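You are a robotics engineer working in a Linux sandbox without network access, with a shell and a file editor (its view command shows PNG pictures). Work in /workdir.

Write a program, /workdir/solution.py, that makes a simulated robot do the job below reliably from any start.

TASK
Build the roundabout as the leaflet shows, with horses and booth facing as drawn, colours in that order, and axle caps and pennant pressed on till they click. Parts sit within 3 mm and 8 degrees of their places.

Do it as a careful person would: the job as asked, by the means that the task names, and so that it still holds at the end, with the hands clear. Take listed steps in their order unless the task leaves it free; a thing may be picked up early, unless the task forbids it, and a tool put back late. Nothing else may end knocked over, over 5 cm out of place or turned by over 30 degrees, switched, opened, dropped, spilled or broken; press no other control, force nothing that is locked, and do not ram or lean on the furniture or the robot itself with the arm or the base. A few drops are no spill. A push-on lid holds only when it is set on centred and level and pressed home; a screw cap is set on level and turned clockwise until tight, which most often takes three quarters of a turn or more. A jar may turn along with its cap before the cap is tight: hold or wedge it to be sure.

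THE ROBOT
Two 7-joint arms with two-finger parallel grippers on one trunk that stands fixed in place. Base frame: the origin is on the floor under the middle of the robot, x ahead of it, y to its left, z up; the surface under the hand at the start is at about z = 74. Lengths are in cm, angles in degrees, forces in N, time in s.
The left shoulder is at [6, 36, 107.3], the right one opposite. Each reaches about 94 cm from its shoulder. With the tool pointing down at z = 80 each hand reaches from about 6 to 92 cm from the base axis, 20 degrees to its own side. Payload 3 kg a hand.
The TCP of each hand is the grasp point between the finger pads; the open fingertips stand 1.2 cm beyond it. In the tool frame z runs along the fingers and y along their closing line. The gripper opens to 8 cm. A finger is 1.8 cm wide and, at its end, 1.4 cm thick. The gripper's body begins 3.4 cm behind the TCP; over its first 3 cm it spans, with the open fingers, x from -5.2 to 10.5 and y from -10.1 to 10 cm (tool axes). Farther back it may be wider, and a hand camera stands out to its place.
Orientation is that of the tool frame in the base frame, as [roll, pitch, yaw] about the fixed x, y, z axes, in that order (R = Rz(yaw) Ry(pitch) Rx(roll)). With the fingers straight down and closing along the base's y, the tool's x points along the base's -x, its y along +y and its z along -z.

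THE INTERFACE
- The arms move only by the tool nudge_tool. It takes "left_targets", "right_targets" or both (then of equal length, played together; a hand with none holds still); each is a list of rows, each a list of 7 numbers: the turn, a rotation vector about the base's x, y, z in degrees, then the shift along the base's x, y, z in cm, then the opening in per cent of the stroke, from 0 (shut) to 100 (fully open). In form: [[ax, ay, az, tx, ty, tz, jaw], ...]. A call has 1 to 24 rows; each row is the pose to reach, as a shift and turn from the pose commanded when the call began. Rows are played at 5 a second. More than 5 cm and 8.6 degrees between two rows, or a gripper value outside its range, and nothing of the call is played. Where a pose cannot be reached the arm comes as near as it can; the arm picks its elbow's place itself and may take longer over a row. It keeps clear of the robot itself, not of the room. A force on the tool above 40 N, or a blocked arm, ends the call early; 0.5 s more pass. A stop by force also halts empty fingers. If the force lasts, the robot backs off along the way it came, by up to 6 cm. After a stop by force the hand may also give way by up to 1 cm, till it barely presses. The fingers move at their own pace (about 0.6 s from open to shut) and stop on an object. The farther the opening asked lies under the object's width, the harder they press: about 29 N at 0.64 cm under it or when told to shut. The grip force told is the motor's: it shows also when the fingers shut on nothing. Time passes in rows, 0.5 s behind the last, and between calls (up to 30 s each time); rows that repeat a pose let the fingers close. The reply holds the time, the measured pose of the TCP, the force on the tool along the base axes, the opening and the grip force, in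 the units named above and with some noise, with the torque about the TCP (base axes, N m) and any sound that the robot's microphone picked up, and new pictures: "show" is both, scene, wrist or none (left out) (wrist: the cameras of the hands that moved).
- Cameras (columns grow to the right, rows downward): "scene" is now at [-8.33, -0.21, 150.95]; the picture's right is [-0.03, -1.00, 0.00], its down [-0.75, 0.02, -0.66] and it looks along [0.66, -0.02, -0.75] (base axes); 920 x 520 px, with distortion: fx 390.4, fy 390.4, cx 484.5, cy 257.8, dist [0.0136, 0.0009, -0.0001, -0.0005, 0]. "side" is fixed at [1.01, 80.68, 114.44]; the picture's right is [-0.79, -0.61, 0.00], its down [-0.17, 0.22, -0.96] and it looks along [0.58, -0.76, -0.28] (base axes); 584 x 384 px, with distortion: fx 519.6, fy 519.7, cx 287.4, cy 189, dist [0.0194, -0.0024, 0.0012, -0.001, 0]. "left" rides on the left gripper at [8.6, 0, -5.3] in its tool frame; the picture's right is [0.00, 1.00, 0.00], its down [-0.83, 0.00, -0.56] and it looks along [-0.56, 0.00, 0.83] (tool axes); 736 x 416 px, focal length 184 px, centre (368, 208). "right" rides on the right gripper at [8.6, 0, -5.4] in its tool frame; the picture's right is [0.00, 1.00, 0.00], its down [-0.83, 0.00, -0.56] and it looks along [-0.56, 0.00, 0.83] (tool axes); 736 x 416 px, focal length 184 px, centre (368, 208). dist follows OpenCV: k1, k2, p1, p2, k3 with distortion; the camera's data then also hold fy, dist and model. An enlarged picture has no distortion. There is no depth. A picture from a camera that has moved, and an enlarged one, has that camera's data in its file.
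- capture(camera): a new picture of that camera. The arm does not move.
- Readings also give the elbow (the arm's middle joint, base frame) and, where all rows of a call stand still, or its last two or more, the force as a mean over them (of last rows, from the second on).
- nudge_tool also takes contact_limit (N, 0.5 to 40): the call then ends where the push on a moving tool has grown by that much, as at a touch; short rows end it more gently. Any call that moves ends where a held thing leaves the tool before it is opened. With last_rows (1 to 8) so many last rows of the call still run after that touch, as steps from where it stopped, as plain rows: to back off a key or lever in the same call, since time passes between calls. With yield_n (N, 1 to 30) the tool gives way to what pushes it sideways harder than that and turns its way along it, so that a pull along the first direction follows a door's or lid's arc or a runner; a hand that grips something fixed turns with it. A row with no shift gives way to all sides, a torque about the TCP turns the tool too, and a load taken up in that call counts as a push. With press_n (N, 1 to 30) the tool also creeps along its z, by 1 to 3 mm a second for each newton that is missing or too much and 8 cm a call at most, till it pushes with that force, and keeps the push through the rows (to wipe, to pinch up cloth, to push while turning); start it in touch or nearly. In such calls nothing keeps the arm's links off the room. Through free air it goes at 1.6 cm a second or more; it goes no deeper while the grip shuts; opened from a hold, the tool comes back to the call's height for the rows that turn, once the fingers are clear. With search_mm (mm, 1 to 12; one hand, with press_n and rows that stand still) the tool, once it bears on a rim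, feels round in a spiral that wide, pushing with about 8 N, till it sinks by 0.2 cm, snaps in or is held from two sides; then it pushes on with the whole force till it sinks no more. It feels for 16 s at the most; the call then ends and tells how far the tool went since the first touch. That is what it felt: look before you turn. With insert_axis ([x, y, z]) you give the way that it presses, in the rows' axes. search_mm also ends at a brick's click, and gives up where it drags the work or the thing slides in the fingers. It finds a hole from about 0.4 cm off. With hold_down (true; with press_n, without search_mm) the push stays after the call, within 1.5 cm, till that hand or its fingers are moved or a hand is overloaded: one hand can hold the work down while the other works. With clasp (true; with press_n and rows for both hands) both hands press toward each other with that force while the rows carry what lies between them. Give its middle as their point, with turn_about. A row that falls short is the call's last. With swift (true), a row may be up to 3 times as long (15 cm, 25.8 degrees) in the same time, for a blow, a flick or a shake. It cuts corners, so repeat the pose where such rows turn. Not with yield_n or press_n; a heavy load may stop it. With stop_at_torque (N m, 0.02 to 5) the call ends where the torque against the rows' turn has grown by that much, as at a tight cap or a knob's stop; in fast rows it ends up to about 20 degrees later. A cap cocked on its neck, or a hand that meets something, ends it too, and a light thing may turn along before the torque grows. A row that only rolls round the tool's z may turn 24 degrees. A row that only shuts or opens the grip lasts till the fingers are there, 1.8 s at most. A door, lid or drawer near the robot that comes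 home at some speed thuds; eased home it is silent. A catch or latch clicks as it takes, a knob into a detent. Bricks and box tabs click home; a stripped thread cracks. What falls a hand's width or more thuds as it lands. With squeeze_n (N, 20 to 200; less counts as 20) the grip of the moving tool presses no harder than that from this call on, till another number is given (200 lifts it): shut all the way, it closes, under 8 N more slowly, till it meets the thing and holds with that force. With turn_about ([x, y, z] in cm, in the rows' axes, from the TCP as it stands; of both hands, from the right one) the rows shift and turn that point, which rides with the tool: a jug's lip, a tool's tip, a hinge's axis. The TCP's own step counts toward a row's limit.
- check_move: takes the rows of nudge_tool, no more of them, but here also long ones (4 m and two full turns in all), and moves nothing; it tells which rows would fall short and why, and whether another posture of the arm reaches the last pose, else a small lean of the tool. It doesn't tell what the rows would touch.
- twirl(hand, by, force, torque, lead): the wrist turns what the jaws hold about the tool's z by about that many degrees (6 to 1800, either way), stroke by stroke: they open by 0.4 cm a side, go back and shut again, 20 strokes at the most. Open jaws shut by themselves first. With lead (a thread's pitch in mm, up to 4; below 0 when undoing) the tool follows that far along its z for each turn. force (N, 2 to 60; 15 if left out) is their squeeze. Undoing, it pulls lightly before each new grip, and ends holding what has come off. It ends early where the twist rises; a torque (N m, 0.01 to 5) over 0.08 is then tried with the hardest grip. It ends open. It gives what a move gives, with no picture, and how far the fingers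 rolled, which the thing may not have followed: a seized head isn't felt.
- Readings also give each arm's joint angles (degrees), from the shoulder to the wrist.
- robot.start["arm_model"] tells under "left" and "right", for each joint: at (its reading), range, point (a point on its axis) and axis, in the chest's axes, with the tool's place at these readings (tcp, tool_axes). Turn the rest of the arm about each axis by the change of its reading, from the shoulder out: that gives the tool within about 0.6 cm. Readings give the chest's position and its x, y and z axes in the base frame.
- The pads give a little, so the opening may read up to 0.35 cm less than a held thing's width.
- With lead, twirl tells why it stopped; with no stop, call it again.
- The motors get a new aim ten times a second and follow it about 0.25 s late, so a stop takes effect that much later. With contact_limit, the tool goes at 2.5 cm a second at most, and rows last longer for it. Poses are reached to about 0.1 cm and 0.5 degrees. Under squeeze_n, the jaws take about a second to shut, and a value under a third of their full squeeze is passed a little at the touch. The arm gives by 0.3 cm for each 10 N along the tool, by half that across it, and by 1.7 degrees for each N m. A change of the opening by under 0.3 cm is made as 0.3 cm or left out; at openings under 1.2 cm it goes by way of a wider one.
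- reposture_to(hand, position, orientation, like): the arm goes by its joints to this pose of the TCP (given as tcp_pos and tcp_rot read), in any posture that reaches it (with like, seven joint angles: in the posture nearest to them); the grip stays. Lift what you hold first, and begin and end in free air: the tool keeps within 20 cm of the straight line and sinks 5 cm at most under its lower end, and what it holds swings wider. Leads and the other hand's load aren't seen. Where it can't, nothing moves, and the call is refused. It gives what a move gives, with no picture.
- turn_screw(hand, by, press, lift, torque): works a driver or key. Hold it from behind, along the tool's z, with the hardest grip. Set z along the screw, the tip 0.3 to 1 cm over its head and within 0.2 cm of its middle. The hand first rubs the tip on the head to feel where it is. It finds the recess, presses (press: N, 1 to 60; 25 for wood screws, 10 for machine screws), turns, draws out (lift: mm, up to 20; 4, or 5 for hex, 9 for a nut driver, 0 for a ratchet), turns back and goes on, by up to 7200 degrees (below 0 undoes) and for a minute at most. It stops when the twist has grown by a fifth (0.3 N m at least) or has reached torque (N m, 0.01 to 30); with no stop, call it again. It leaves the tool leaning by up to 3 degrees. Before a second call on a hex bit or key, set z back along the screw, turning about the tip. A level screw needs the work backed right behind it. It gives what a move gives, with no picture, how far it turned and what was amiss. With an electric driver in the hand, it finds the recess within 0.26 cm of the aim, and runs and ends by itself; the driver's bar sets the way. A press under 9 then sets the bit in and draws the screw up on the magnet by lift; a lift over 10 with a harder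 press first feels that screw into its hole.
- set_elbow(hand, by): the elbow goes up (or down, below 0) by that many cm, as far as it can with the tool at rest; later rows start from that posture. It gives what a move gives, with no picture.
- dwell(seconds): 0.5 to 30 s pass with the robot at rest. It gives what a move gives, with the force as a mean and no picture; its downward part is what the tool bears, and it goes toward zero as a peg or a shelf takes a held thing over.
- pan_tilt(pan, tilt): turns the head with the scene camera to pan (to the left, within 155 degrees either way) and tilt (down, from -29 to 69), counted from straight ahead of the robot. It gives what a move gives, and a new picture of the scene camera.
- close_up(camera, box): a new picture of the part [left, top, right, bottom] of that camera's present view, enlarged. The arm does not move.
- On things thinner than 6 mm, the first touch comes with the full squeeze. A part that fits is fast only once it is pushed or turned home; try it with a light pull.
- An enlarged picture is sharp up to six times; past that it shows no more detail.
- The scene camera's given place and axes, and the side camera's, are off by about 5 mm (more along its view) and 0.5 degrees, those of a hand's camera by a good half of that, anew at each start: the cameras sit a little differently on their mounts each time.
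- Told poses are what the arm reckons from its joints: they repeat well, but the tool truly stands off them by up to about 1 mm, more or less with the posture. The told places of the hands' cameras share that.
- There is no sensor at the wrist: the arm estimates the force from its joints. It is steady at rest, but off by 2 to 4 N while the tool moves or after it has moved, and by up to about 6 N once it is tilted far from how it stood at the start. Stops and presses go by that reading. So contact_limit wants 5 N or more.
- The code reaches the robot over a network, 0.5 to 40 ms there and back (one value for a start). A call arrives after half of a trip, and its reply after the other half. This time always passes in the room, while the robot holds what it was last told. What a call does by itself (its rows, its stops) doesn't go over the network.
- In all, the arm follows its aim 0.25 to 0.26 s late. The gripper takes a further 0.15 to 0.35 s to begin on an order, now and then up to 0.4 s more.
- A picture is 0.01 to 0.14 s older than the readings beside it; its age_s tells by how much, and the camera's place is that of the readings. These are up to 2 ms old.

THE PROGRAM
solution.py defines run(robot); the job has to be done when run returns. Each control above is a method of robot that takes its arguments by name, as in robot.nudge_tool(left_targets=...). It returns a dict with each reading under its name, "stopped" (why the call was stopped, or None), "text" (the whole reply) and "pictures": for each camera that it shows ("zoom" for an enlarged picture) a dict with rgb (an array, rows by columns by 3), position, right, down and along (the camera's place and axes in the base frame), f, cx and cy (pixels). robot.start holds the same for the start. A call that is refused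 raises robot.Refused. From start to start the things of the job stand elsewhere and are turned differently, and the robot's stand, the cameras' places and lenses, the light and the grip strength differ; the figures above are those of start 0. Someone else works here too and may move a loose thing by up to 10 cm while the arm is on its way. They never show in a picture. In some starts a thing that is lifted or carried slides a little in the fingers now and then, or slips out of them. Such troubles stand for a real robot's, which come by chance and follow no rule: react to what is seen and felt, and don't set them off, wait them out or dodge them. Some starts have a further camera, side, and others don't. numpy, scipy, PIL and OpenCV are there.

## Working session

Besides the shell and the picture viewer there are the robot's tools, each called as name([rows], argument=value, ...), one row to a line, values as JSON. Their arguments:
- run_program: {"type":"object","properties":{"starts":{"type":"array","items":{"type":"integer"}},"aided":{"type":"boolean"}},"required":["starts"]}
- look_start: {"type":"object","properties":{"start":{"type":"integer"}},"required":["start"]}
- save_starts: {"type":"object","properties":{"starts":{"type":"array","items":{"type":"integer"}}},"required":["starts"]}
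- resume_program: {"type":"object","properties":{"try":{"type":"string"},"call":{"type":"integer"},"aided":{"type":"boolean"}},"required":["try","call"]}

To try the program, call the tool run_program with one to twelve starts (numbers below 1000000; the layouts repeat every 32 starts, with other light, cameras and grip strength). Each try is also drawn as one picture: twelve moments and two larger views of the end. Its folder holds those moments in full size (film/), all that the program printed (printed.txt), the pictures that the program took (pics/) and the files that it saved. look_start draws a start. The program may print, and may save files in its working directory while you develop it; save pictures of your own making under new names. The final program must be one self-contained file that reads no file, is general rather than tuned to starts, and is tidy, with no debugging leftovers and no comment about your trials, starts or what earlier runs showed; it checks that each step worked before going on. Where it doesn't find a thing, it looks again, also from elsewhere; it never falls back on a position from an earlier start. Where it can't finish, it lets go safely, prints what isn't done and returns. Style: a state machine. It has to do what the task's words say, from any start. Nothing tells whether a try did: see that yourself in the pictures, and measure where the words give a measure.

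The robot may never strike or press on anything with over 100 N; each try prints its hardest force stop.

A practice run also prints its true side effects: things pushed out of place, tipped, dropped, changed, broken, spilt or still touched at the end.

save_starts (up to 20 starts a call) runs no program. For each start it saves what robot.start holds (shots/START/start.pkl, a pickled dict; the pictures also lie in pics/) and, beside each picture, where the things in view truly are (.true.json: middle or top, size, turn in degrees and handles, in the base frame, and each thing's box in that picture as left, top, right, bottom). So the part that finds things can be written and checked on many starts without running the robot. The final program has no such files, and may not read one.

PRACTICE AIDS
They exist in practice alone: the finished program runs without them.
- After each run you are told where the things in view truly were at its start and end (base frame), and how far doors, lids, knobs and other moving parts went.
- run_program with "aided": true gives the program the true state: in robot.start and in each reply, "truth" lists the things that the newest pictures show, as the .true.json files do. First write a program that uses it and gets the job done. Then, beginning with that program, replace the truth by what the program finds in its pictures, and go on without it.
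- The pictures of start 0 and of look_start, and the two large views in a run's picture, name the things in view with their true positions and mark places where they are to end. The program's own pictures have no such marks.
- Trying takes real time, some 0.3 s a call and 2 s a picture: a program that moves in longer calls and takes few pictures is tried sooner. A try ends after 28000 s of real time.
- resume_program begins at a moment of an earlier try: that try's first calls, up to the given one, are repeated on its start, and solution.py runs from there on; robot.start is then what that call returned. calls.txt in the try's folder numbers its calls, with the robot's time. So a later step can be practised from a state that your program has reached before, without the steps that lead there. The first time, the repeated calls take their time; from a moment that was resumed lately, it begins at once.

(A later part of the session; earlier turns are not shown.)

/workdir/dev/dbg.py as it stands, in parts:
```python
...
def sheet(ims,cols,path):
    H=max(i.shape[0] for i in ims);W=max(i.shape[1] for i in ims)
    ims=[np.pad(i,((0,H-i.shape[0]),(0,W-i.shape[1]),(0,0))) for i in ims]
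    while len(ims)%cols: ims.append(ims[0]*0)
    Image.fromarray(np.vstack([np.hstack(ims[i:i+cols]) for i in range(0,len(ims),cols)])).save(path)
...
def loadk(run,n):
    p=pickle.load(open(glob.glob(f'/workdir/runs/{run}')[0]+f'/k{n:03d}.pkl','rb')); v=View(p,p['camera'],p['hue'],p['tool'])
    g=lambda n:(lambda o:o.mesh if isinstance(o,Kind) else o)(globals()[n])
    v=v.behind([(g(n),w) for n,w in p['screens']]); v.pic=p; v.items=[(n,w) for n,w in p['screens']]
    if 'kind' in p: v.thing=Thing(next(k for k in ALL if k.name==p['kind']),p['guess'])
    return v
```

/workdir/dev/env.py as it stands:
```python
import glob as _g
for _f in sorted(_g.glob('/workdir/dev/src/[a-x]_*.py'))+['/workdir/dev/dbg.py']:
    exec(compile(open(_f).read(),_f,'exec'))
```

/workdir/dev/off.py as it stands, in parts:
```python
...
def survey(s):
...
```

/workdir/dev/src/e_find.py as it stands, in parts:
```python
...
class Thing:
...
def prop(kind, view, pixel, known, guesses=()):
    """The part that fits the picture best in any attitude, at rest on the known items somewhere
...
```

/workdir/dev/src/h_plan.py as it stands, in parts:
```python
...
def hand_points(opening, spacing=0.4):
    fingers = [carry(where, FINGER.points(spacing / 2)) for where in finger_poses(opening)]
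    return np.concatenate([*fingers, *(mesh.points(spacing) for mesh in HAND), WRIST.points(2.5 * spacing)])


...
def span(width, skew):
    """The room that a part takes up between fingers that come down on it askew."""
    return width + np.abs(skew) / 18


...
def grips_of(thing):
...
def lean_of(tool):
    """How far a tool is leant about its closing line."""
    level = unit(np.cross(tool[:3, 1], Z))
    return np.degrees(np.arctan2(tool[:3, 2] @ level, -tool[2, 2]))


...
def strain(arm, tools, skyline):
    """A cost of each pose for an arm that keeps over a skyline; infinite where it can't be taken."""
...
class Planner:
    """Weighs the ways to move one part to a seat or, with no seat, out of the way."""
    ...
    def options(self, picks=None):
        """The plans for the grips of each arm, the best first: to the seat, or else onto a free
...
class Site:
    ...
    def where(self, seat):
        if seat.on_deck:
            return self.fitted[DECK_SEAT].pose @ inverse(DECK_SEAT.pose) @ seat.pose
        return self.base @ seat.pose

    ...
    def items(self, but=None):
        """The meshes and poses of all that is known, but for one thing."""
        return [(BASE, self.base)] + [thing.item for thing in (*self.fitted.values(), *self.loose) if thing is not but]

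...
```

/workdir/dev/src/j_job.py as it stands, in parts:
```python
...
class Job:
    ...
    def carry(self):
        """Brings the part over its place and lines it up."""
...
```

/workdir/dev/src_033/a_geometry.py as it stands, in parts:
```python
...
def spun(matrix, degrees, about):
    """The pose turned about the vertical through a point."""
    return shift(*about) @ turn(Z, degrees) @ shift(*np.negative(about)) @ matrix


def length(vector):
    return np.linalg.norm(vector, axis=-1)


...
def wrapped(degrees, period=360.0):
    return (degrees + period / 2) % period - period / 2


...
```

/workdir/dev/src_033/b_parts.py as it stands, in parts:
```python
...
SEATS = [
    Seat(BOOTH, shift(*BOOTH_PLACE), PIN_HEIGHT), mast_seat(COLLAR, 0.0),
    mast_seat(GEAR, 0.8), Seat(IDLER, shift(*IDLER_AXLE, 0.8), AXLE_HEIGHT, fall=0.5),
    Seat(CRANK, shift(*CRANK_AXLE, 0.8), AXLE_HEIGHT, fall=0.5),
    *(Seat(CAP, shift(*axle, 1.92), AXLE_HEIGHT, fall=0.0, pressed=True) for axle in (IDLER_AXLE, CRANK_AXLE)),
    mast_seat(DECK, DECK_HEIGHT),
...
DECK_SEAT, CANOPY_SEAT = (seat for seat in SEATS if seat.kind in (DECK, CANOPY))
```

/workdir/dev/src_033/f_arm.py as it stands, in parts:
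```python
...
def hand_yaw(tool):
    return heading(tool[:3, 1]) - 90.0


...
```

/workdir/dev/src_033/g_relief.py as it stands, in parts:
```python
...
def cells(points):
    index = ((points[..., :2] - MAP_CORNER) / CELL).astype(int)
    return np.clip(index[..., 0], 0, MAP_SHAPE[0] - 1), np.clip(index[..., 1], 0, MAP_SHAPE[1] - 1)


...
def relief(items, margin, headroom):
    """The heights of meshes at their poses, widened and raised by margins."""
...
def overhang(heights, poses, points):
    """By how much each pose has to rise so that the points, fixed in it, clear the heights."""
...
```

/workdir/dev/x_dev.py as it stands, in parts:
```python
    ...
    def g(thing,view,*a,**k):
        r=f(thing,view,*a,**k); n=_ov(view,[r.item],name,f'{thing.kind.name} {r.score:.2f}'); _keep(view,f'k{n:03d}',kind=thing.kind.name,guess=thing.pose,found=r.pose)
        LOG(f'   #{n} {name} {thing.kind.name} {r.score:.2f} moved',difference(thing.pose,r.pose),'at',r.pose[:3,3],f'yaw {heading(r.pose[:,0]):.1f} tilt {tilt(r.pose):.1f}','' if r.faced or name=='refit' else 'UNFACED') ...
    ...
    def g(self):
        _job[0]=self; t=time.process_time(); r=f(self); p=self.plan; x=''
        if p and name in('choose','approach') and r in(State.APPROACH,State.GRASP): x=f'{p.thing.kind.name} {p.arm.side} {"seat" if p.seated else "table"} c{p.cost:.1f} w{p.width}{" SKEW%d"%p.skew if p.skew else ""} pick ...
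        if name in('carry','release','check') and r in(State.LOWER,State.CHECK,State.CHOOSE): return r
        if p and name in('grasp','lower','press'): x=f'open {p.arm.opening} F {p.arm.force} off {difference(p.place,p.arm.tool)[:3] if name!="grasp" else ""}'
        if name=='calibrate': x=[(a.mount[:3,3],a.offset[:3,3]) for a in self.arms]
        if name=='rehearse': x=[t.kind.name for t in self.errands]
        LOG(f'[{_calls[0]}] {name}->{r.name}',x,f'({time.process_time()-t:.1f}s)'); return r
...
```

run_program(starts=[65,71,77,35,37,44], aided=true)

```text
start 65: the program ran to its end; ended at 994 s after 657 calls; force stops 0; side effects: none; picture: runs/035_start65/film.png
truly, at the start (base frame, cm): thrust collar middle [49.9, 0.3, 74.4], turned -109.0 degrees; large gear middle [44.9, 26.5, 75.2], turned -1.0 degrees; idler gear middle [69.3, -35.2, 74.5], turned -159.0 degrees; red crank wheel middle [53.5, -7.1, 75.5], turned -95.0 degrees; pay booth middle [77.5, -20.4, 76.1], turned 174.0 degrees; roundabout deck middle [73.9, 29.0, 75.0], turned 104.0 degrees; red horse middle [68.8, -19.0, 75.9], turned 111.0 degrees; teal horse middle [47.3, 11.2, 75.9], turned -134.0 degrees; yellow horse middle [55.3, -0.5, 75.9], turned 94.0 degrees; red horse middle [48.2, -19.5, 75.9], turned 164.0 degrees; teal horse middle [53.9, -22.9, 75.9], turned 71.0 degrees; yellow horse middle [79.5, 12.0, 75.9], turned -126.0 degrees; purple striped drum middle [59.1, -28.1, 75.1], turned 56.0 degrees; red striped drum middle [46.7, -8.4, 75.1], turned 64.0 degrees; striped canopy middle [91.7, -29.5, 75.3], turned 70.0 degrees; axle cap middle [59.2, 22.0, 74.5], turned 103.0 degrees
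truly, at the end (base frame, cm): thrust collar middle [64.7, 8.0, 76.4], turned -64.0 degrees; large gear middle [64.7, 8.0, 78.0], turned -90.0 degrees; idler gear middle [64.7, 2.5, 77.3], turned 180.0 degrees; red crank wheel middle [64.7, -0.6, 78.3], turned -90.0 degrees; pay booth middle [69.1, -0.2, 78.1], turned -90.0 degrees; roundabout deck middle [64.7, 8.0, 80.2], turned -30.0 degrees; red horse middle [60.1, 7.9, 81.3], turned -90.0 degrees; teal horse middle [62.4, 4.0, 81.3], turned -30.0 degrees; yellow horse middle [67.0, 4.0, 81.3], turned 30.0 degrees; red horse middle [69.3, 8.0, 81.3], turned 90.0 degrees; teal horse middle [67.0, 12.0, 81.3], turned 150.0 degrees; yellow horse middle [62.4, 11.9, 81.3], turned -150.0 degrees; purple striped drum middle [64.7, 8.1, 82.3], turned 30.0 degrees; red striped drum middle [66.3, 6.3, 80.6], turned 127.0 degrees; striped canopy middle [91.7, -29.5, 75.3], turned 70.0 degrees; axle cap middle [64.7, 2.5, 78.5], turned 102.0 degrees
The idler gear slipped out of the fingers.
The yellow horse slipped out of the fingers.
The red drum slipped out of the fingers.
Giving up: no hand can take the red drum
Not fitted: red drum, canopy, pennant

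start 71: the program ran to its end; ended at 720 s after 393 calls; force stops 0; side effects: none; picture: runs/035_start71/film.png
truly, at the start (base frame, cm): thrust collar middle [79.2, 7.4, 74.4], turned -154.0 degrees; large gear middle [62.0, 33.0, 75.2], turned 84.0 degrees; idler gear middle [73.0, -9.9, 74.5], turned -98.0 degrees; red crank wheel middle [76.8, -16.9, 75.5], turned 86.0 degrees; pay booth middle [82.4, -17.9, 76.1], turned 75.0 degrees; roundabout deck middle [76.6, 25.4, 75.0], turned -36.0 degrees; red horse middle [57.2, 3.4, 75.9], turned -43.0 degrees; teal horse middle [82.6, -2.3, 75.9], turned 102.0 degrees; yellow horse middle [47.8, 1.6, 75.9], turned -146.0 degrees; red horse middle [44.3, -3.8, 75.9], turned 59.0 degrees; teal horse middle [57.4, -17.4, 75.9], turned -23.0 degrees; yellow horse middle [49.5, -12.1, 75.9], turned -170.0 degrees; purple striped drum middle [61.1, 18.7, 75.1], turned -69.0 degrees; red striped drum middle [90.8, -25.9, 75.1], turned 111.0 degrees; striped canopy middle [85.3, -37.5, 75.3], turned 33.0 degrees; axle cap middle [81.3, 12.3, 74.5], turned 153.0 degrees
truly, at the end (base frame, cm): thrust collar middle [69.7, 8.0, 76.4], turned 131.0 degrees; large gear middle [69.7, 8.0, 78.0], turned 90.0 degrees; idler gear middle [69.7, 2.5, 77.3], turned -90.0 degrees; red crank wheel middle [69.7, -0.6, 78.3], turned -90.0 degrees; pay booth middle [74.1, -0.2, 78.1], turned -90.0 degrees; roundabout deck middle [69.7, 8.0, 80.2], turned 90.0 degrees; red horse middle [74.3, 8.0, 81.3], turned 90.0 degrees; teal horse middle [82.6, -2.3, 75.9], turned 102.0 degrees; yellow horse middle [47.8, 1.6, 75.9], turned -146.0 degrees; red horse middle [68.4, 5.4, 80.0], turned -116.0 degrees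; teal horse middle [57.4, -17.4, 75.9], turned -23.0 degrees; yellow horse middle [49.5, -12.1, 75.9], turned -170.0 degrees; purple striped drum middle [61.1, 18.7, 75.1], turned -69.0 degrees; red striped drum middle [90.8, -25.9, 75.1], turned 111.0 degrees; striped canopy middle [85.3, -37.5, 75.3], turned 33.0 degrees; axle cap middle [69.7, -0.6, 78.5], turned -102.0 degrees
The red horse slipped out of the fingers.
Giving up: no hand can take the red horse
Not fitted: red horse, yellow horse, yellow horse, teal horse, teal horse, purple drum, red drum, canopy, pennant

start 77: the program ran to its end; ended at 975 s after 555 calls; force stops 0; side effects: none; picture: runs/035_start77/film.png
truly, at the start (base frame, cm): thrust collar middle [49.2, -5.6, 74.4], turned 132.0 degrees; large gear middle [52.9, 21.7, 75.2], turned -96.0 degrees; idler gear middle [53.8, -20.7, 74.5], turned -143.0 degrees; red crank wheel middle [65.5, -15.7, 75.5], turned 135.0 degrees; pay booth middle [74.1, -21.7, 76.1], turned -173.0 degrees; roundabout deck middle [73.6, 28.2, 75.0], turned -86.0 degrees; red horse middle [54.2, 5.0, 75.9], turned -99.0 degrees; teal horse middle [90.0, -29.2, 75.9], turned 37.0 degrees; yellow horse middle [53.4, -14.0, 75.9], turned 43.0 degrees; red horse middle [62.5, 22.6, 75.9], turned 125.0 degrees; teal horse middle [79.8, 3.5, 75.9], turned -103.0 degrees; yellow horse middle [44.4, 9.3, 75.9], turned 92.0 degrees; purple striped drum middle [68.5, -7.1, 75.1], turned -157.0 degrees; red striped drum middle [74.8, 16.8, 75.1], turned 48.0 degrees; striped canopy middle [69.3, -38.0, 75.3], turned -150.0 degrees; axle cap middle [57.7, -13.8, 74.5], turned 74.0 degrees
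truly, at the end (base frame, cm): thrust collar middle [64.7, 8.0, 76.4], turned -32.0 degrees; large gear middle [64.7, 8.0, 78.0], turned -90.0 degrees; idler gear middle [64.7, 2.5, 77.3], turned -180.0 degrees; red crank wheel middle [64.7, -0.6, 78.3], turned -89.0 degrees; pay booth middle [69.1, -0.3, 78.1], turned -90.0 degrees; roundabout deck middle [64.7, 8.0, 80.2], turned 90.0 degrees; red horse middle [69.3, 8.0, 81.3], turned 90.0 degrees; teal horse middle [68.7, 13.9, 77.9], turned 150.0 degrees; yellow horse middle [62.4, 11.9, 81.3], turned -150.0 degrees; red horse middle [60.2, 8.0, 81.4], turned -90.0 degrees; teal horse middle [67.0, 12.0, 81.3], turned 150.0 degrees; yellow horse middle [67.1, 4.1, 81.4], turned 30.0 degrees; purple striped drum middle [68.5, -7.1, 75.1], turned -157.0 degrees; red striped drum middle [74.8, 16.8, 75.1], turned 48.0 degrees; striped canopy middle [69.3, -38.0, 75.3], turned -150.0 degrees; axle cap middle [64.7, 2.5, 78.5], turned -46.0 degrees
The teal horse slipped out of the fingers.
Giving up: no hand can take the teal horse
Not fitted: teal horse, purple drum, red drum, canopy, pennant

start 35: the program ran to its end; ended at 1194 s after 841 calls; force stops 0; side effects: none; picture: runs/035_start35/film.png
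truly, at the start (base frame, cm): thrust collar middle [44.5, -11.2, 74.4], turned -14.0 degrees; large gear middle [54.6, 22.2, 75.2], turned 141.0 degrees; idler gear middle [53.0, 1.7, 74.5], turned -167.0 degrees; red crank wheel middle [44.9, -1.1, 75.5], turned 178.0 degrees; pay booth middle [64.6, -11.4, 76.1], turned -164.0 degrees; roundabout deck middle [71.1, 24.9, 75.0], turned 9.0 degrees; red horse middle [65.6, -16.9, 75.9], turned 12.0 degrees; teal horse middle [71.8, -17.2, 75.9], turned -23.0 degrees; yellow horse middle [76.3, 2.6, 75.9], turned 130.0 degrees; red horse middle [50.6, -18.5, 75.9], turned -89.0 degrees; teal horse middle [49.6, 9.6, 75.9], turned 29.0 degrees; yellow horse middle [61.0, -28.6, 75.9], turned 15.0 degrees; purple striped drum middle [75.5, -4.9, 75.1], turned 148.0 degrees; red striped drum middle [68.8, -28.9, 75.1], turned 51.0 degrees; striped canopy middle [79.4, -37.1, 75.3], turned -82.0 degrees; axle cap middle [56.0, -30.7, 74.5], turned 76.0 degrees
truly, at the end (base frame, cm): thrust collar middle [64.7, 8.0, 76.4], turned 106.0 degrees; large gear middle [64.7, 8.0, 78.0], turned -31.0 degrees; idler gear middle [64.7, 2.5, 77.3], turned -90.0 degrees; red crank wheel middle [64.7, -0.6, 78.3], turned -90.0 degrees; pay booth middle [69.1, -0.3, 78.1], turned -91.0 degrees; roundabout deck middle [64.7, 8.0, 80.2], turned -150.0 degrees; red horse middle [69.3, 8.0, 81.3], turned 90.0 degrees; teal horse middle [67.0, 12.0, 81.3], turned 150.0 degrees; yellow horse middle [62.3, 11.9, 81.3], turned -150.0 degrees; red horse middle [60.1, 7.8, 81.3], turned -90.0 degrees; teal horse middle [62.5, 3.9, 81.3], turned -30.0 degrees; yellow horse middle [67.1, 4.0, 81.3], turned 29.0 degrees; purple striped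 drum middle [64.7, 8.0, 82.3], turned 90.0 degrees; red striped drum middle [64.7, 8.0, 84.5], turned -150.0 degrees; striped canopy middle [64.7, 8.0, 86.9], turned 44.0 degrees; axle cap middle [64.7, 2.5, 78.5], turned 17.0 degrees
The deck slipped out of the fingers.
The yellow horse slipped out of the fingers.
The yellow horse slipped out of the fingers.
The teal horse slipped out of the fingers.
The roundabout is built.

start 37: the program ran to its end; ended at 1082 s after 656 calls; force stops 0; side effects: none; picture: runs/035_start37/film.png
truly, at the start (base frame, cm): thrust collar middle [81.5, 13.7, 74.4], turned 8.0 degrees; large gear middle [54.5, 4.2, 75.2], turned -83.0 degrees; idler gear middle [48.8, 13.0, 74.5], turned 166.0 degrees; red crank wheel middle [66.8, -17.0, 75.5], turned 4.0 degrees; pay booth middle [77.4, -39.2, 76.1], turned -4.0 degrees; roundabout deck middle [66.4, 25.5, 75.0], turned 102.0 degrees; red horse middle [81.6, -14.5, 75.9], turned 128.0 degrees; teal horse middle [52.6, -23.2, 75.9], turned -107.0 degrees; yellow horse middle [68.6, -25.5, 75.9], turned -158.0 degrees; red horse middle [74.8, -22.7, 75.9], turned 43.0 degrees; teal horse middle [80.5, -2.2, 75.9], turned 5.0 degrees; yellow horse middle [56.7, -3.3, 75.9], turned -4.0 degrees; purple striped drum middle [76.3, -12.1, 75.1], turned -83.0 degrees; red striped drum middle [67.6, -34.8, 75.1], turned -15.0 degrees; striped canopy middle [93.0, -33.4, 75.3], turned -10.0 degrees; axle cap middle [72.0, -13.7, 74.5], turned 1.0 degrees
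truly, at the end (base frame, cm): thrust collar middle [69.7, 3.0, 76.4], turned -82.0 degrees; large gear middle [69.7, 3.0, 78.0], turned 91.0 degrees; idler gear middle [69.7, -2.5, 77.3], turned 90.0 degrees; red crank wheel middle [69.7, -5.6, 78.3], turned -90.0 degrees; pay booth middle [74.1, -5.2, 78.1], turned -90.0 degrees; roundabout deck middle [69.7, 3.0, 80.2], turned 90.0 degrees; red horse middle [65.1, 3.0, 81.3], turned -90.0 degrees; teal horse middle [72.0, 7.0, 81.3], turned 147.0 degrees; yellow horse middle [67.4, 7.0, 81.3], turned -149.0 degrees; red horse middle [74.3, 3.0, 81.3], turned 90.0 degrees; teal horse middle [67.4, -1.0, 81.3], turned -30.0 degrees; yellow horse middle [72.0, -0.9, 81.4], turned 29.0 degrees; purple striped drum middle [69.7, 3.0, 82.3], turned -95.0 degrees; red striped drum middle [69.5, 6.1, 80.5], turned -78.0 degrees; striped canopy middle [93.0, -33.4, 75.3], turned -10.0 degrees; axle cap middle [69.7, -5.6, 78.5], turned 31.0 degrees
The red horse slipped out of the fingers.
The purple drum slipped out of the fingers.
The red drum slipped out of the fingers.
Giving up: no hand can take the red drum
Not fitted: red drum, canopy, pennant

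start 44: the program ran to its end; ended at 858 s after 501 calls; force stops 0; side effects: none; picture: runs/035_start44/film.png
truly, at the start (base frame, cm): thrust collar middle [50.4, 35.3, 74.4], turned 82.0 degrees; large gear middle [78.5, 17.4, 75.2], turned 9.0 degrees; idler gear middle [57.0, -9.8, 74.5], turned 152.0 degrees; red crank wheel middle [53.1, 14.1, 75.5], turned 159.0 degrees; pay booth middle [61.1, -26.3, 76.1], turned 30.0 degrees; roundabout deck middle [71.7, 32.6, 75.0], turned -88.0 degrees; red horse middle [78.6, 9.1, 75.9], turned 171.0 degrees; teal horse middle [41.8, -18.5, 75.9], turned 160.0 degrees; yellow horse middle [73.8, -16.8, 75.9], turned 92.0 degrees; red horse middle [58.0, 21.4, 75.9], turned 159.0 degrees; teal horse middle [76.2, -2.2, 75.9], turned 52.0 degrees; yellow horse middle [49.4, 6.9, 75.9], turned -177.0 degrees; purple striped drum middle [75.9, -11.4, 75.1], turned 147.0 degrees; red striped drum middle [41.8, 8.4, 75.1], turned 107.0 degrees; striped canopy middle [81.7, -32.3, 75.3], turned 119.0 degrees; axle cap middle [49.6, 1.0, 74.5], turned 97.0 degrees
truly, at the end (base frame, cm): thrust collar middle [64.7, 8.0, 76.4], turned -159.0 degrees; large gear middle [64.7, 8.0, 78.0], turned 30.0 degrees; idler gear middle [64.7, 2.5, 77.3], turned -90.0 degrees; red crank wheel middle [64.7, -0.6, 78.3], turned -91.0 degrees; pay booth middle [69.1, -0.3, 78.1], turned -90.0 degrees; roundabout deck middle [64.7, 8.0, 80.2], turned 31.0 degrees; red horse middle [69.3, 8.2, 81.3], turned 91.0 degrees; teal horse middle [41.8, -18.5, 75.9], turned 160.0 degrees; yellow horse middle [73.8, -16.8, 75.9], turned 92.0 degrees; red horse middle [60.1, 7.9, 81.3], turned -89.0 degrees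; teal horse middle [76.2, -2.2, 75.9], turned 52.0 degrees; yellow horse middle [65.7, 6.1, 81.1], turned 30.0 degrees; purple striped drum middle [75.9, -11.4, 75.1], turned 147.0 degrees; red striped drum middle [41.8, 8.4, 75.1], turned 107.0 degrees; striped canopy middle [81.7, -32.3, 75.3], turned 119.0 degrees; axle cap middle [64.7, 2.5, 78.5], turned -143.0 degrees
The large gear slipped out of the fingers.
The red horse slipped out of the fingers.
The red horse slipped out of the fingers.
The yellow horse slipped out of the fingers.
Giving up: no hand can take the yellow horse
Not fitted: yellow horse, yellow horse, teal horse, teal horse, purple drum, red drum, canopy, pennant
```

```bash
cd /workdir/dev && for s in 65 71 77 37 44; do echo == $s; awk '/DROP/{buf=""} {buf=buf"\n"$0} END{print buf}' ../runs/035_start$s/log.txt | sed 's/  */ /g' | cut -c1-170 | grep -v "^$" | head -24; done
```

```text
== 65
 DROP red drum [66.69 7.1 92.08]
 call 625: {'heard': 'thud'} [([66.82, 7.05, 94.29], [-0.6, 0.1, -0.6])]
[626] recover->SEARCH (0.0s)
 TRUTH call 627: red striped drum at [66.3 6.3 80.6] unknown
 # prop red drum 0.45 middle [63.31 -1.4 79.14] tilt 92 (2s)
 # prop red drum 0.64 middle [66.31 6.6 80.83] tilt 61 (5s)
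 #127 detect 1/1 [('red drum', 0.64, [66.3, 6.6], 61, 'propped')]
[635] search->CHOOSE (9.3s)
[635] choose->EXAMINE (0.2s)
 #128 prop red drum 0.64 middle [66.48 6.29 80.69] tilt 85 (7s)
[640] examine->CHOOSE (8.2s)
[640] choose->EXAMINE (0.6s)
 #129 prop red drum 0.66 middle [66.25 6.35 80.6 ] tilt 90 (5s)
[645] examine->CHOOSE (6.8s)
[645] choose->EXAMINE (0.6s)
 #130 prop red drum 0.75 middle [66.31 6.27 80.6 ] tilt 89 (5s)
[651] examine->CHOOSE (6.8s)
[651] choose->EXAMINE (0.6s)
 #131 prop red drum 0.72 middle [66.28 6.29 80.54] tilt 89 (5s)
[655] examine->CHOOSE (6.6s)
[655] choose->EXAMINE (0.6s)
[655] examine->RETREAT (0.0s)
[657] retreat->DONE (0.1s)
elbow-wall 11.779999999999994 cpu 164.596512722
== 71
 DROP red horse [65.89 6.36 88.77]
[356] recover->SEARCH (0.0s)
 TRUTH call 357: red horse at [68.4 5.4 80. ] unknown
 # prop red horse 0.47 middle [68.13 -0.52 80.01] tilt 86 (7s)
 # prop red horse 0.69 middle [66.6 6. 80.83] tilt 128 (7s)
 #71 detect 1/1 [('red horse', 0.69, [66.6, 6.0], 128, 'propped')]
[365] search->CHOOSE (17.0s)
[365] choose->EXAMINE (0.1s)
 #72 prop red horse 0.52 middle [66.64 5.22 81.08] tilt 122 (8s)
[369] examine->SEARCH (9.5s)
 # prop red horse 0.51 middle [69.44 1.25 79.48] tilt 95 (8s)
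 # prop red horse 0.74 middle [68.45 5.42 79.98] tilt 94 (9s)
 # prop red horse 0.52 middle [70.04 5.35 81.34] tilt 153 (9s)
 #73 detect 1/1 [('red horse', 0.74, [68.5, 5.4], 94, 'propped')]
[375] search->CHOOSE (28.7s)
[375] choose->EXAMINE (0.2s)
 #74 prop red horse 0.73 middle [68.43 5.46 80.06] tilt 94 (9s)
[379] examine->CHOOSE (11.0s)
[379] choose->EXAMINE (1.8s)
 #75 prop red horse 0.66 middle [68.48 5.43 80.03] tilt 94 (10s)
[383] examine->CHOOSE (11.4s)
[383] choose->EXAMINE (1.9s)
 #76 prop red horse 0.71 middle [68.48 5.49 80.08] tilt 94 (10s)
[387] examine->CHOOSE (12.0s)
== 77
 DROP teal horse [68.74 13.82 86.06]
 call 458: {'heard': 'thud'} [([68.62, 13.85, 88.89], [0.2, -0.4, -1.0])]
[459] recover->SEARCH (0.0s)
 TRUTH call 460: teal horse at [68.7 13.9 77.9] unknown
 # prop teal horse 0.73 middle [68.84 13.82 77.77] tilt 1 (14s)
 # prop teal horse 0.73 middle [68.84 13.82 77.77] tilt 1 (13s)
 #87 detect 1/1 [('teal horse', 0.73, [68.8, 13.8], 1, 'propped')]
[468] search->CHOOSE (28.7s)
[468] choose->APPROACH teal horse right table c12.5 w3.35 pick [79.75 3.45 77.33] y168 l-29 place [ 48. -14.03 77.37] y-90 l-29 (0.9s)
 #88 relocate teal horse 0.81 moved [ 0.04 0.05 -0. 0. 0. -0.25] at [79.82 3.49 74. ] yaw -102.4 tilt 0.0 
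[472] approach->GRASP teal horse right table c12.5 w3.35 pick [79.79 3.5 77.32] y168 l-29 place [ 48. -14.03 77.37] y-90 l-29 (0.3s)
[476] grasp->CARRY open 3.17 F [ 0.4 0.7 -0.7] off (0.0s)
 #89 refit teal horse 0.80 moved [ 0.02 0.04 -0.01 -0.11 0.16 0.16] at [79.77 3.56 75.83] yaw -102.5 tilt 0.3 
 #90 refit teal horse 0.83 moved [-0.01 0.01 -0.01 0.06 0.07 0.08] at [ 48.05 -13.99 75.56] yaw 0.1 tilt 0.3 
[485] lower->RELEASE open 3.17 F [1.3 2.1 1.4] off [0. 0.03 0.03] (0.0s)
 #91 relocate teal horse 0.85 moved [ 0.01 0.03 -0. 0. 0. -0.03] at [ 48.02 -13.94 74. ] yaw 0.2 tilt 0.0 
[489] choose->APPROACH teal horse right seat c1.0 w1.05 pick [ 48.16 -13.94 76.8 ] y0 l-46 place [66.9 12.05 82.26] y150 l-46 (0.5s)
 #92 relocate teal horse 0.91 moved [-0.01 -0.06 0. 0. 0. -0.04] at [ 48.01 -14. 74. ] yaw 0.1 tilt 0.0 
[494] approach->GRASP teal horse right seat c1.0 w1.05 pick [ 48.15 -14. 76.8 ] y0 l-46 place [66.9 12.05 82.26] y150 l-46 (0.3s)
[498] grasp->CARRY open 0.94 F [-0.5 0.8 0.5] off (0.0s)
 #93 refit teal horse 0.88 moved [-0. -0. -0. 0.05 -0.15 0.1 ] at [ 48.07 -13.99 76.04] yaw 0.2 tilt 0.2 
 #94 refit teal horse 0.84 moved [-0.01 0.01 0. -0.04 -0.02 0.12] at [67.01 11.99 80.61] yaw 150.4 tilt 0.3 
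 #95 seat [-0. 0.01 -0. -0.07 -0.11 -0.07] 0.75
 #96 refit teal horse 0.87 moved [-0. 0. 0. 0.02 0.02 0.11] at [67.08 11.96 79.47] yaw 150.6 tilt 0.3 
== 37
 DROP red drum [69.57 4.74 91.94]
[626] recover->SEARCH (0.0s)
 TRUTH call 627: red striped drum at [69.5 6.1 80.5] unknown
 # prop red drum 0.52 middle [68.37 -6.11 78.99] tilt 96 (2s)
 #123 detect 0/1 []
[633] search->CHOOSE (3.0s)
[633] choose->SEARCH (0.0s)
 # prop red drum 0.75 middle [69.62 6.21 80.6 ] tilt 178 (4s)
 # prop red drum 0.75 middle [69.59 6.15 80.49] tilt 178 (4s)
 # prop red drum 0.49 middle [69.63 6.24 83. ] tilt 65 (4s)
 #124 detect 1/1 [('red drum', 0.75, [69.6, 6.2], 178, 'propped')]
[637] search->CHOOSE (13.8s)
[637] choose->EXAMINE (0.3s)
 #125 prop red drum 0.75 middle [69.51 6.09 80.56] tilt 178 (5s)
[642] examine->CHOOSE (6.5s)
[642] choose->EXAMINE (1.1s)
 #126 prop red drum 0.74 middle [69.53 6.1 80.42] tilt 177 (4s)
[646] examine->CHOOSE (6.2s)
[646] choose->EXAMINE (1.1s)
 #127 prop red drum 0.75 middle [69.46 6.02 80.32] tilt 178 (4s)
[650] examine->CHOOSE (6.2s)
[650] choose->EXAMINE (1.1s)
 #128 prop red drum 0.75 middle [69.51 6.12 80.43] tilt 178 (5s)
[654] examine->CHOOSE (6.3s)
== 44
 DROP yellow horse [66.69 4.54 87.89]
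[468] recover->SEARCH (0.0s)
 TRUTH call 469: yellow horse at [65.7 6.1 81.1] unknown
 # prop yellow horse 0.77 middle [65.69 6.16 81.02] tilt 58 (7s)
 #87 detect 1/1 [('yellow horse', 0.77, [65.7, 6.2], 58, 'propped')]
[477] search->CHOOSE (11.5s)
[477] choose->EXAMINE (1.0s)
 #88 relocate yellow horse 0.92 moved [-0.06 0.01 -0. 0. 0. 1.87] at [ 73.72 -16.84 74. ] yaw 92.0 tilt 0.0 
[481] examine->CHOOSE (1.7s)
[481] choose->CHOOSE (4.2s)
[481] choose->EXAMINE (0.1s)
 #89 prop yellow horse 0.77 middle [65.67 6.13 81.03] tilt 56 (8s)
[485] examine->CHOOSE (9.4s)
[485] choose->CHOOSE (1.3s)
[485] choose->CHOOSE (3.9s)
[485] choose->CHOOSE (1.3s)
[485] choose->CHOOSE (4.0s)
[485] choose->CHOOSE (1.4s)
[485] choose->EXAMINE (1.1s)
 #90 relocate yellow horse 0.82 moved [ 0.02 -0.04 -0. 0. 0. -0.48] at [ 73.73 -16.88 74. ] yaw 91.5 tilt 0.0 
[490] examine->CHOOSE (1.8s)
[490] choose->EXAMINE (1.1s)
 #91 relocate yellow horse 0.86 moved [ 0.01 0.04 -0. 0. 0. 0.71] at [ 73.75 -16.84 73.99] yaw 92.3 tilt 0.0 
[494] examine->CHOOSE (1.8s)
```

```bash
cd /workdir/dev && python - <<'E'
from env import *
ims=[]
for r,n in (('035_start65',130),('035_start71',74),('035_start37',126),('035_start44',89),('035_start77',None)):
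    if n is None:
        import glob; n=int(sorted(glob.glob(f'/workdir/runs/{r}/v*prop.jpg'))[-1].split('/v')[-1][:3])
    ims.append(np.array(Image.open(glob.glob(f'/workdir/runs/{r}/v{n:03d}*')[0])))
sheet(ims,2,'s1.png')
E
tail -22 ../runs/035_start77/log.txt | sed 's/  */ /g' | cut -c1-150; cat t46.py
```

```text
 #100 prop teal horse 0.50 middle [65.49 10.6 83.17] tilt 125 (11s)
[532] examine->SEARCH (12.5s)
 # prop teal horse 0.77 middle [68.74 13.93 78.17] tilt 0 (7s)
 # prop teal horse 0.77 middle [68.74 13.91 78.14] tilt 0 (7s)
 #101 detect 1/1 [('teal horse', 0.77, [68.7, 13.9], 0, 'propped')]
[537] search->CHOOSE (16.8s)
[537] choose->EXAMINE (0.2s)
 #102 prop teal horse 0.77 middle [68.68 13.86 77.97] tilt 0 (8s)
[541] examine->CHOOSE (9.3s)
[541] choose->EXAMINE (2.2s)
 #103 prop teal horse 0.79 middle [68.71 13.86 77.98] tilt 0 (8s)
[545] examine->CHOOSE (9.7s)
[545] choose->EXAMINE (2.1s)
 #104 prop teal horse 0.78 middle [68.72 13.91 77.98] tilt 1 (10s)
[549] examine->CHOOSE (11.5s)
[549] choose->EXAMINE (2.3s)
 #105 prop teal horse 0.77 middle [68.68 13.87 77.99] tilt 0 (8s)
[553] examine->CHOOSE (9.6s)
[553] choose->EXAMINE (2.1s)
[553] examine->RETREAT (0.0s)
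[555] retreat->DONE (0.1s)
elbow-wall 14.199999999999996 cpu 222.998179383
from off import *
s=int(sys.argv[1]); xy=np.array([float(a) for a in sys.argv[2:4]])
site=survey(s); t=min(site.loose,key=lambda t:length(t.middle[:2]-xy)); print(t.kind.name,t.middle,heading(t.pose[:,0]),site.base[:3,3],[(o.kind.name,o.middle[:2].round(1)) for o in site.loose if length(o.middle-t.middle)<14])
P=Planner(site,t,None); g=grips_of(t)
turned = {skew: spun(t.pose, skew, t.middle) for skew in set(g.skews)}
tools = np.reshape([turned[skew] for skew in g.skews], (-1, 4, 4)) @ g.tools
h=np.maximum(P.tight,relief([t.item],.12,.06))
sp=span(g.widths,g.skews)
for w in sorted(set(sp)):
  tl=tools[sp==w]
  ov=overhang(h,tl,hand_points(w+.7))
  for arm in site.arms:
    K=arm.kinematics; j,m=K.solve(tl); room=np.minimum(j-K.limits[:,0],K.limits[:,1]-j); room[:,3]=np.minimum(room[:,3],j[:,3]-27)
    L=K.links(j); r,c=cells(L); cl=(L[...,2]-P.skyline.arm[r//10,c//10])
    mast=np.array([site.base[:3,3]+(0,0,z) for z in np.arange(0,13.1,.5)]); d=length(L[:,:,None]-mast).min(2)
    seen=set()
    for k in np.argsort(ov):
        key=(round(wrapped(hand_yaw(tl[k]))),round(lean_of(tl[k])))
        if m[k]<.3 and key not in seen and ov[k]<.3: seen.add(key); print(round(w,2),arm.side,key,f'room {room[k].min():.0f}@{room[k].argmin()} over {ov[k]:.2f} link {cl[k].min():.1f}@{cl[k].argmin()} mast {d[k].min():.1f}@{d[k].argmin()}',j[k].round())
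```

View /workdir/dev/s1.png

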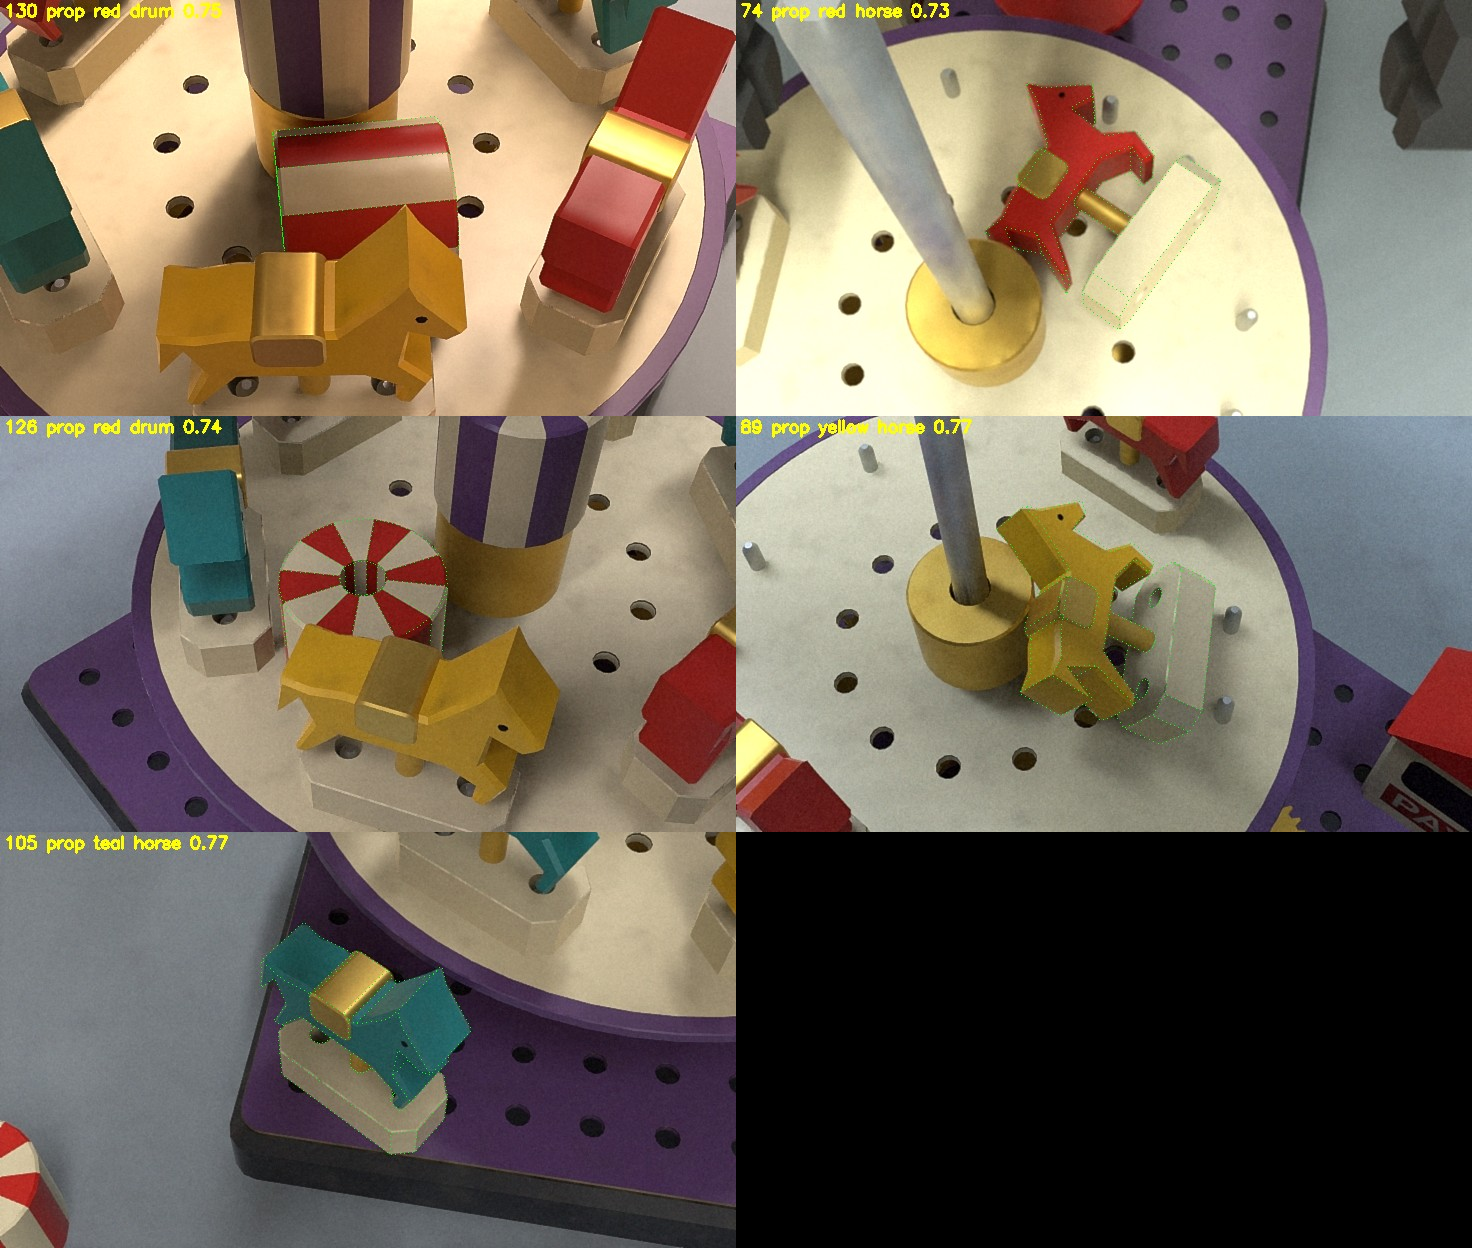

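```bash
cd /workdir/dev && cat off.py; cat env.py; cat t34.py | head -40
```

```text
from env import *
class R: pass
def fake(s):
    r=R(); r.start=pickle.load(open(f'../shots/{s%32}/start.pkl','rb')); return r
def survey(s):
    f=f'det{s}.pkl'
    c=sorted(glob.glob(f'../runs/0[2-9]*_start{s}/k001.pkl'))
    v=loadk(c[-1].split('/')[2],1) if c else loadv(f'../runs/011_start{s}/scene.pkl')
    v.screens=[]
    if not os.path.exists(f):
        if c: Bt=v.items[0][1]
        else:
            B,sc=find_base(v); cam=v.camera
            Bt=shift(round((B[0,3]-64.7)/5)*5+64.7,round((B[1,3]-8)/5)*5+8,76)@turn(Z,-90)
            x=align([(BASE,v,lambda x:inverse(nudged(cam,x))@Bt)],[.5]*6,[3,2,2],start=difference(cam,Bt@inverse(B)@cam)); v.camera=nudged(cam,x)
        th=detect(v,ALL,[(BASE,Bt)]); print('detected',len(th),min(t.score for t in th),[t.kind.name for t in th if tilt(t.pose)>5])
        pickle.dump((Bt,v.camera,[(ALL.index(t.kind),t.pose,t.score) for t in th]),open(f,'wb'))
    Bt,v.camera,th=pickle.load(open(f,'rb')); th=[Thing(ALL[k],p,sc) for k,p,sc in th]
    known=cv2.dilate(silhouette(v,[(BASE,Bt)]+[(t.kind.mesh,t.pose) for t in th]),disc(8))>0
    r=fake(s); site=Site([Arm(r,'left'),Arm(r,'right')],Bt,clutter(v,known)); site.loose=th; site.view=v
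    return site
def show(p): return f'{p.arm.side[0]} {"seat" if p.seated else "table"} c{p.cost:.1f} w{p.width} pick {p.pick[:3,3].round(1)} y{wrapped(hand_yaw(p.pick)):.0f} l{lean_of(p.pick):.0f} place {p.place[:3,3].round(1)} y{wrapped(hand_yaw(p.place)):.0f} l{lean_of(p.place):.0f}'
import glob as _g
for _f in sorted(_g.glob('/workdir/dev/src/[a-x]_*.py'))+['/workdir/dev/dbg.py']:
    exec(compile(open(_f).read(),_f,'exec'))
from off import *
def simulate(s,verbose=False):
    site=survey(s); t0=time.time(); out=[]
    future=copy.copy(site); future.loose,future.fitted=list(site.loose),{}; errands=[]
    for seat in SEATS:
        things=[t for t in future.loose if t.kind is seat.kind]
        plans=[p for t in things for p in Planner(future,t,seat).options()[:1]]
        future.loose.remove(min(plans,key=lambda p:p.cost).thing if plans else things[0]); errands+=[] if plans else things[:1]
        future.fitted[seat]=Thing(seat.kind,future.where(seat))
    def put(p):
        T=p.place@inverse(p.grip); T=shift(*T[:2,3],74)@turn(Z,heading(T[:,0])) if tilt(T)<25 else T; p.thing.pose=T
    for t in errands:
        plans=Planner(site,t,None).options()
        out.append(f'  errand {t.kind.name} {t.middle.round(1)} '+(show(plans[0]) if plans else 'NONE'))
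        if plans: put(plans[0])
    for seat in SEATS:
        for k in range(4):
            plans=[p for t in site.loose if t.kind is seat.kind for p in Planner(site,t,seat).options()]
            if not plans: out.append(f'  {seat.kind.name} NONE'); site.fitted[seat]=Thing(seat.kind,site.where(seat)); break
            p=min(plans,key=lambda p:p.cost)
            if verbose or not p.seated or p.cost>4 or p.skew: out.append(f'  {seat.kind.name:13s} {show(p)} sk{p.skew} n{len(plans)}')
            if p.seated: site.loose.remove(p.thing); site.fitted[seat]=Thing(seat.kind,site.where(seat)); break
            put(p)
    print('start',s,site.base[:2,3].round(1),f'{time.time()-t0:.0f}s'); print('\n'.join(out),flush=True)
if __name__=='__main__':
    for s in sys.argv[1:]: simulate(int(s))
```

```bash
cd /workdir/dev && cat > off2.py <<'E'
from off import *
def scene(run,n):
    """site as at picture n (a prop/relocate picture) of a run"""
    s=int(run.split('start')[1]); site=survey(s); v=loadk(run,n)
    site.loose=[]; site.base=v.items[0][1]
    for name,w in v.items[1:]:
        k=globals()[name]
        if not isinstance(k,Kind): continue
        t=Thing(k,w); seat=next((x for x in SEATS if x.kind is k and x not in site.fitted and (not x.on_deck or DECK_SEAT in site.fitted) and length((site.where(x)-w)[:3,3])<.3),None)
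        if seat: site.fitted[seat]=t
        else: site.loose.append(t)
    t=Thing(v.thing.kind,v.pic['found'],propped=True); site.loose.append(t)
    return site,t
CASES=[('035_start65',130),('035_start71',74),('035_start37',126),('035_start44',89),('035_start77',105)]
E
cat > t56.py <<'E'
from off2 import *
for run,n in CASES:
    site,t=scene(run,n); print('==',run,t.kind.name,t.middle,len(site.fitted))
    P=Planner(site,t,None); g=grips_of(t)
    turned = {skew: spun(t.pose, skew, t.middle) for skew in set(g.skews)}
    tools = np.reshape([turned[skew] for skew in g.skews], (-1, 4, 4)) @ g.tools
    h=np.maximum(P.tight,relief([t.item],.12,.06)); sp=span(g.widths,g.skews)
    ov=np.zeros(len(sp))
    for w in set(sp): ov[sp==w]=overhang(h,tools[sp==w],hand_points(w+.7))
    st=np.array([strain(a,tools,P.skyline) for a in site.arms])
    for k in np.argsort(ov)[:4]:
        pts=carry(tools[k],hand_points(sp[k]+.7)); i=(h[cells(pts)]-pts[:,2]).argmax()
        print(f' w{g.widths[k]} sk{g.skews[k]} y{wrapped(hand_yaw(tools[k])):.0f} l{lean_of(tools[k]):.0f} over {ov[k]:.2f} strain',st[:,k],'worst',hand_points(sp[k]+.7)[i].round(1),(pts[i]-site.base[:3,3]).round(1))
    print(' options',len(P.options()))
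E
python t56.py
```

```text
detected 18 0.7990724133930496 ['pennant']
== 035_start65 red drum [66.311  6.268 80.601] 15
 w2.2 sk0.0 y-53 l-38 over 2.26 strain [  inf 0.061] worst [-0.9  2.9  1.2] [3.9 0.  4.2]
 w2.2 sk0.0 y127 l37 over 2.27 strain [2.882 0.062] worst [ 0.9 -2.9  1.2] [3.9 0.  4.2]
 w2.2 sk0.0 y-53 l-46 over 2.31 strain [  inf 0.059] worst [-0.9  2.9  1.2] [3.9 0.1 4.2]
 w2.2 sk0.0 y-53 l-10 over 2.32 strain [inf inf] worst [-0.9  2.9  1.2] [ 4.3 -0.5  4.2]
 options 0
detected 18 0.7302201641670666 ['pennant']
== 035_start71 red horse [68.426  5.455 80.058] 9
 w2.92 sk0.0 y-116 l-38 over 0.12 strain [0.    4.979] worst [-0.9  3.3  1.2] [ 1.4 -3.3  3.5]
 w2.92 sk0.0 y64 l37 over 0.12 strain [4.919 0.059] worst [ 0.9 -3.3  1.2] [ 1.4 -3.3  3.5]
 w2.92 sk0.0 y-116 l-46 over 0.12 strain [0.    4.977] worst [-0.9  3.3  1.2] [ 1.4 -3.2  3.5]
 w2.92 sk0.0 y-116 l-29 over 0.27 strain [0.    4.981] worst [-0.9  3.3  1.2] [ 1.3 -3.4  3.3]
 options 0
detected 18 0.7322242197565704 ['pennant']
== 035_start37 red drum [69.532  6.105 80.416] 15
 w2.4 sk0.0 y57 l-46 over 2.89 strain [ 0. inf] worst [ 0.6 -2.2  1.2] [1.1 1.  4.6]
 w2.4 sk0.0 y57 l-38 over 3.04 strain [ 0. inf] worst [ 0.6 -2.2  1.2] [1.1 0.9 4.5]
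 w2.4 sk0.0 y57 l-46 over 3.06 strain [inf inf] worst [ 0.6 -2.2  1.2] [1.1 1.  4.4]
 w2.4 sk0.0 y-123 l37 over 3.09 strain [ 0. inf] worst [-0.5  1.5  1.2] [0.6 1.3 4.4]
 options 0
detected 17 0.8191286284845037 ['pennant']
== 035_start44 yellow horse [65.673  6.133 81.033] 10
 w3.35 sk0.0 y120 l37 over 1.00 strain [4.945 0.069] worst [ 0.9 -3.5  0.6] [ 4.  -0.1  5.5]
 w3.35 sk0.0 y-60 l-38 over 1.01 strain [0.087 0.068] worst [-0.9  3.5  0.6] [ 4.  -0.1  5.5]
 w3.35 sk0.0 y-60 l-46 over 1.07 strain [  inf 0.066] worst [-0.9  3.5  0.6] [ 4.  -0.1  5.4]
 w3.35 sk0.0 y-60 l-29 over 1.11 strain [inf inf] worst [-0.9  3.5  0.6] [ 4.  -0.1  5.4]
 options 0
detected 18 0.7401563704617262 ['pennant', 'axle cap']
== 035_start77 teal horse [68.676 13.872 77.991] 13
 w3.35 sk0.0 y60 l-46 over 0.47 strain [ 0. inf] worst [0.3 2.  1.2] [1.8 6.2 3.1]
 w3.35 sk0.0 y60 l-38 over 0.55 strain [ 0. inf] worst [0.3 2.3 1.2] [1.6 6.3 3. ]
 w3.35 sk0.0 y-120 l37 over 0.57 strain [ 0. inf] worst [-0.3 -2.3  1.2] [1.6 6.3 3. ]
 w3.35 sk0.0 y60 l-46 over 0.64 strain [ 0. inf] worst [0.3 2.  1.2] [1.8 6.2 2.9]
 options 0
```

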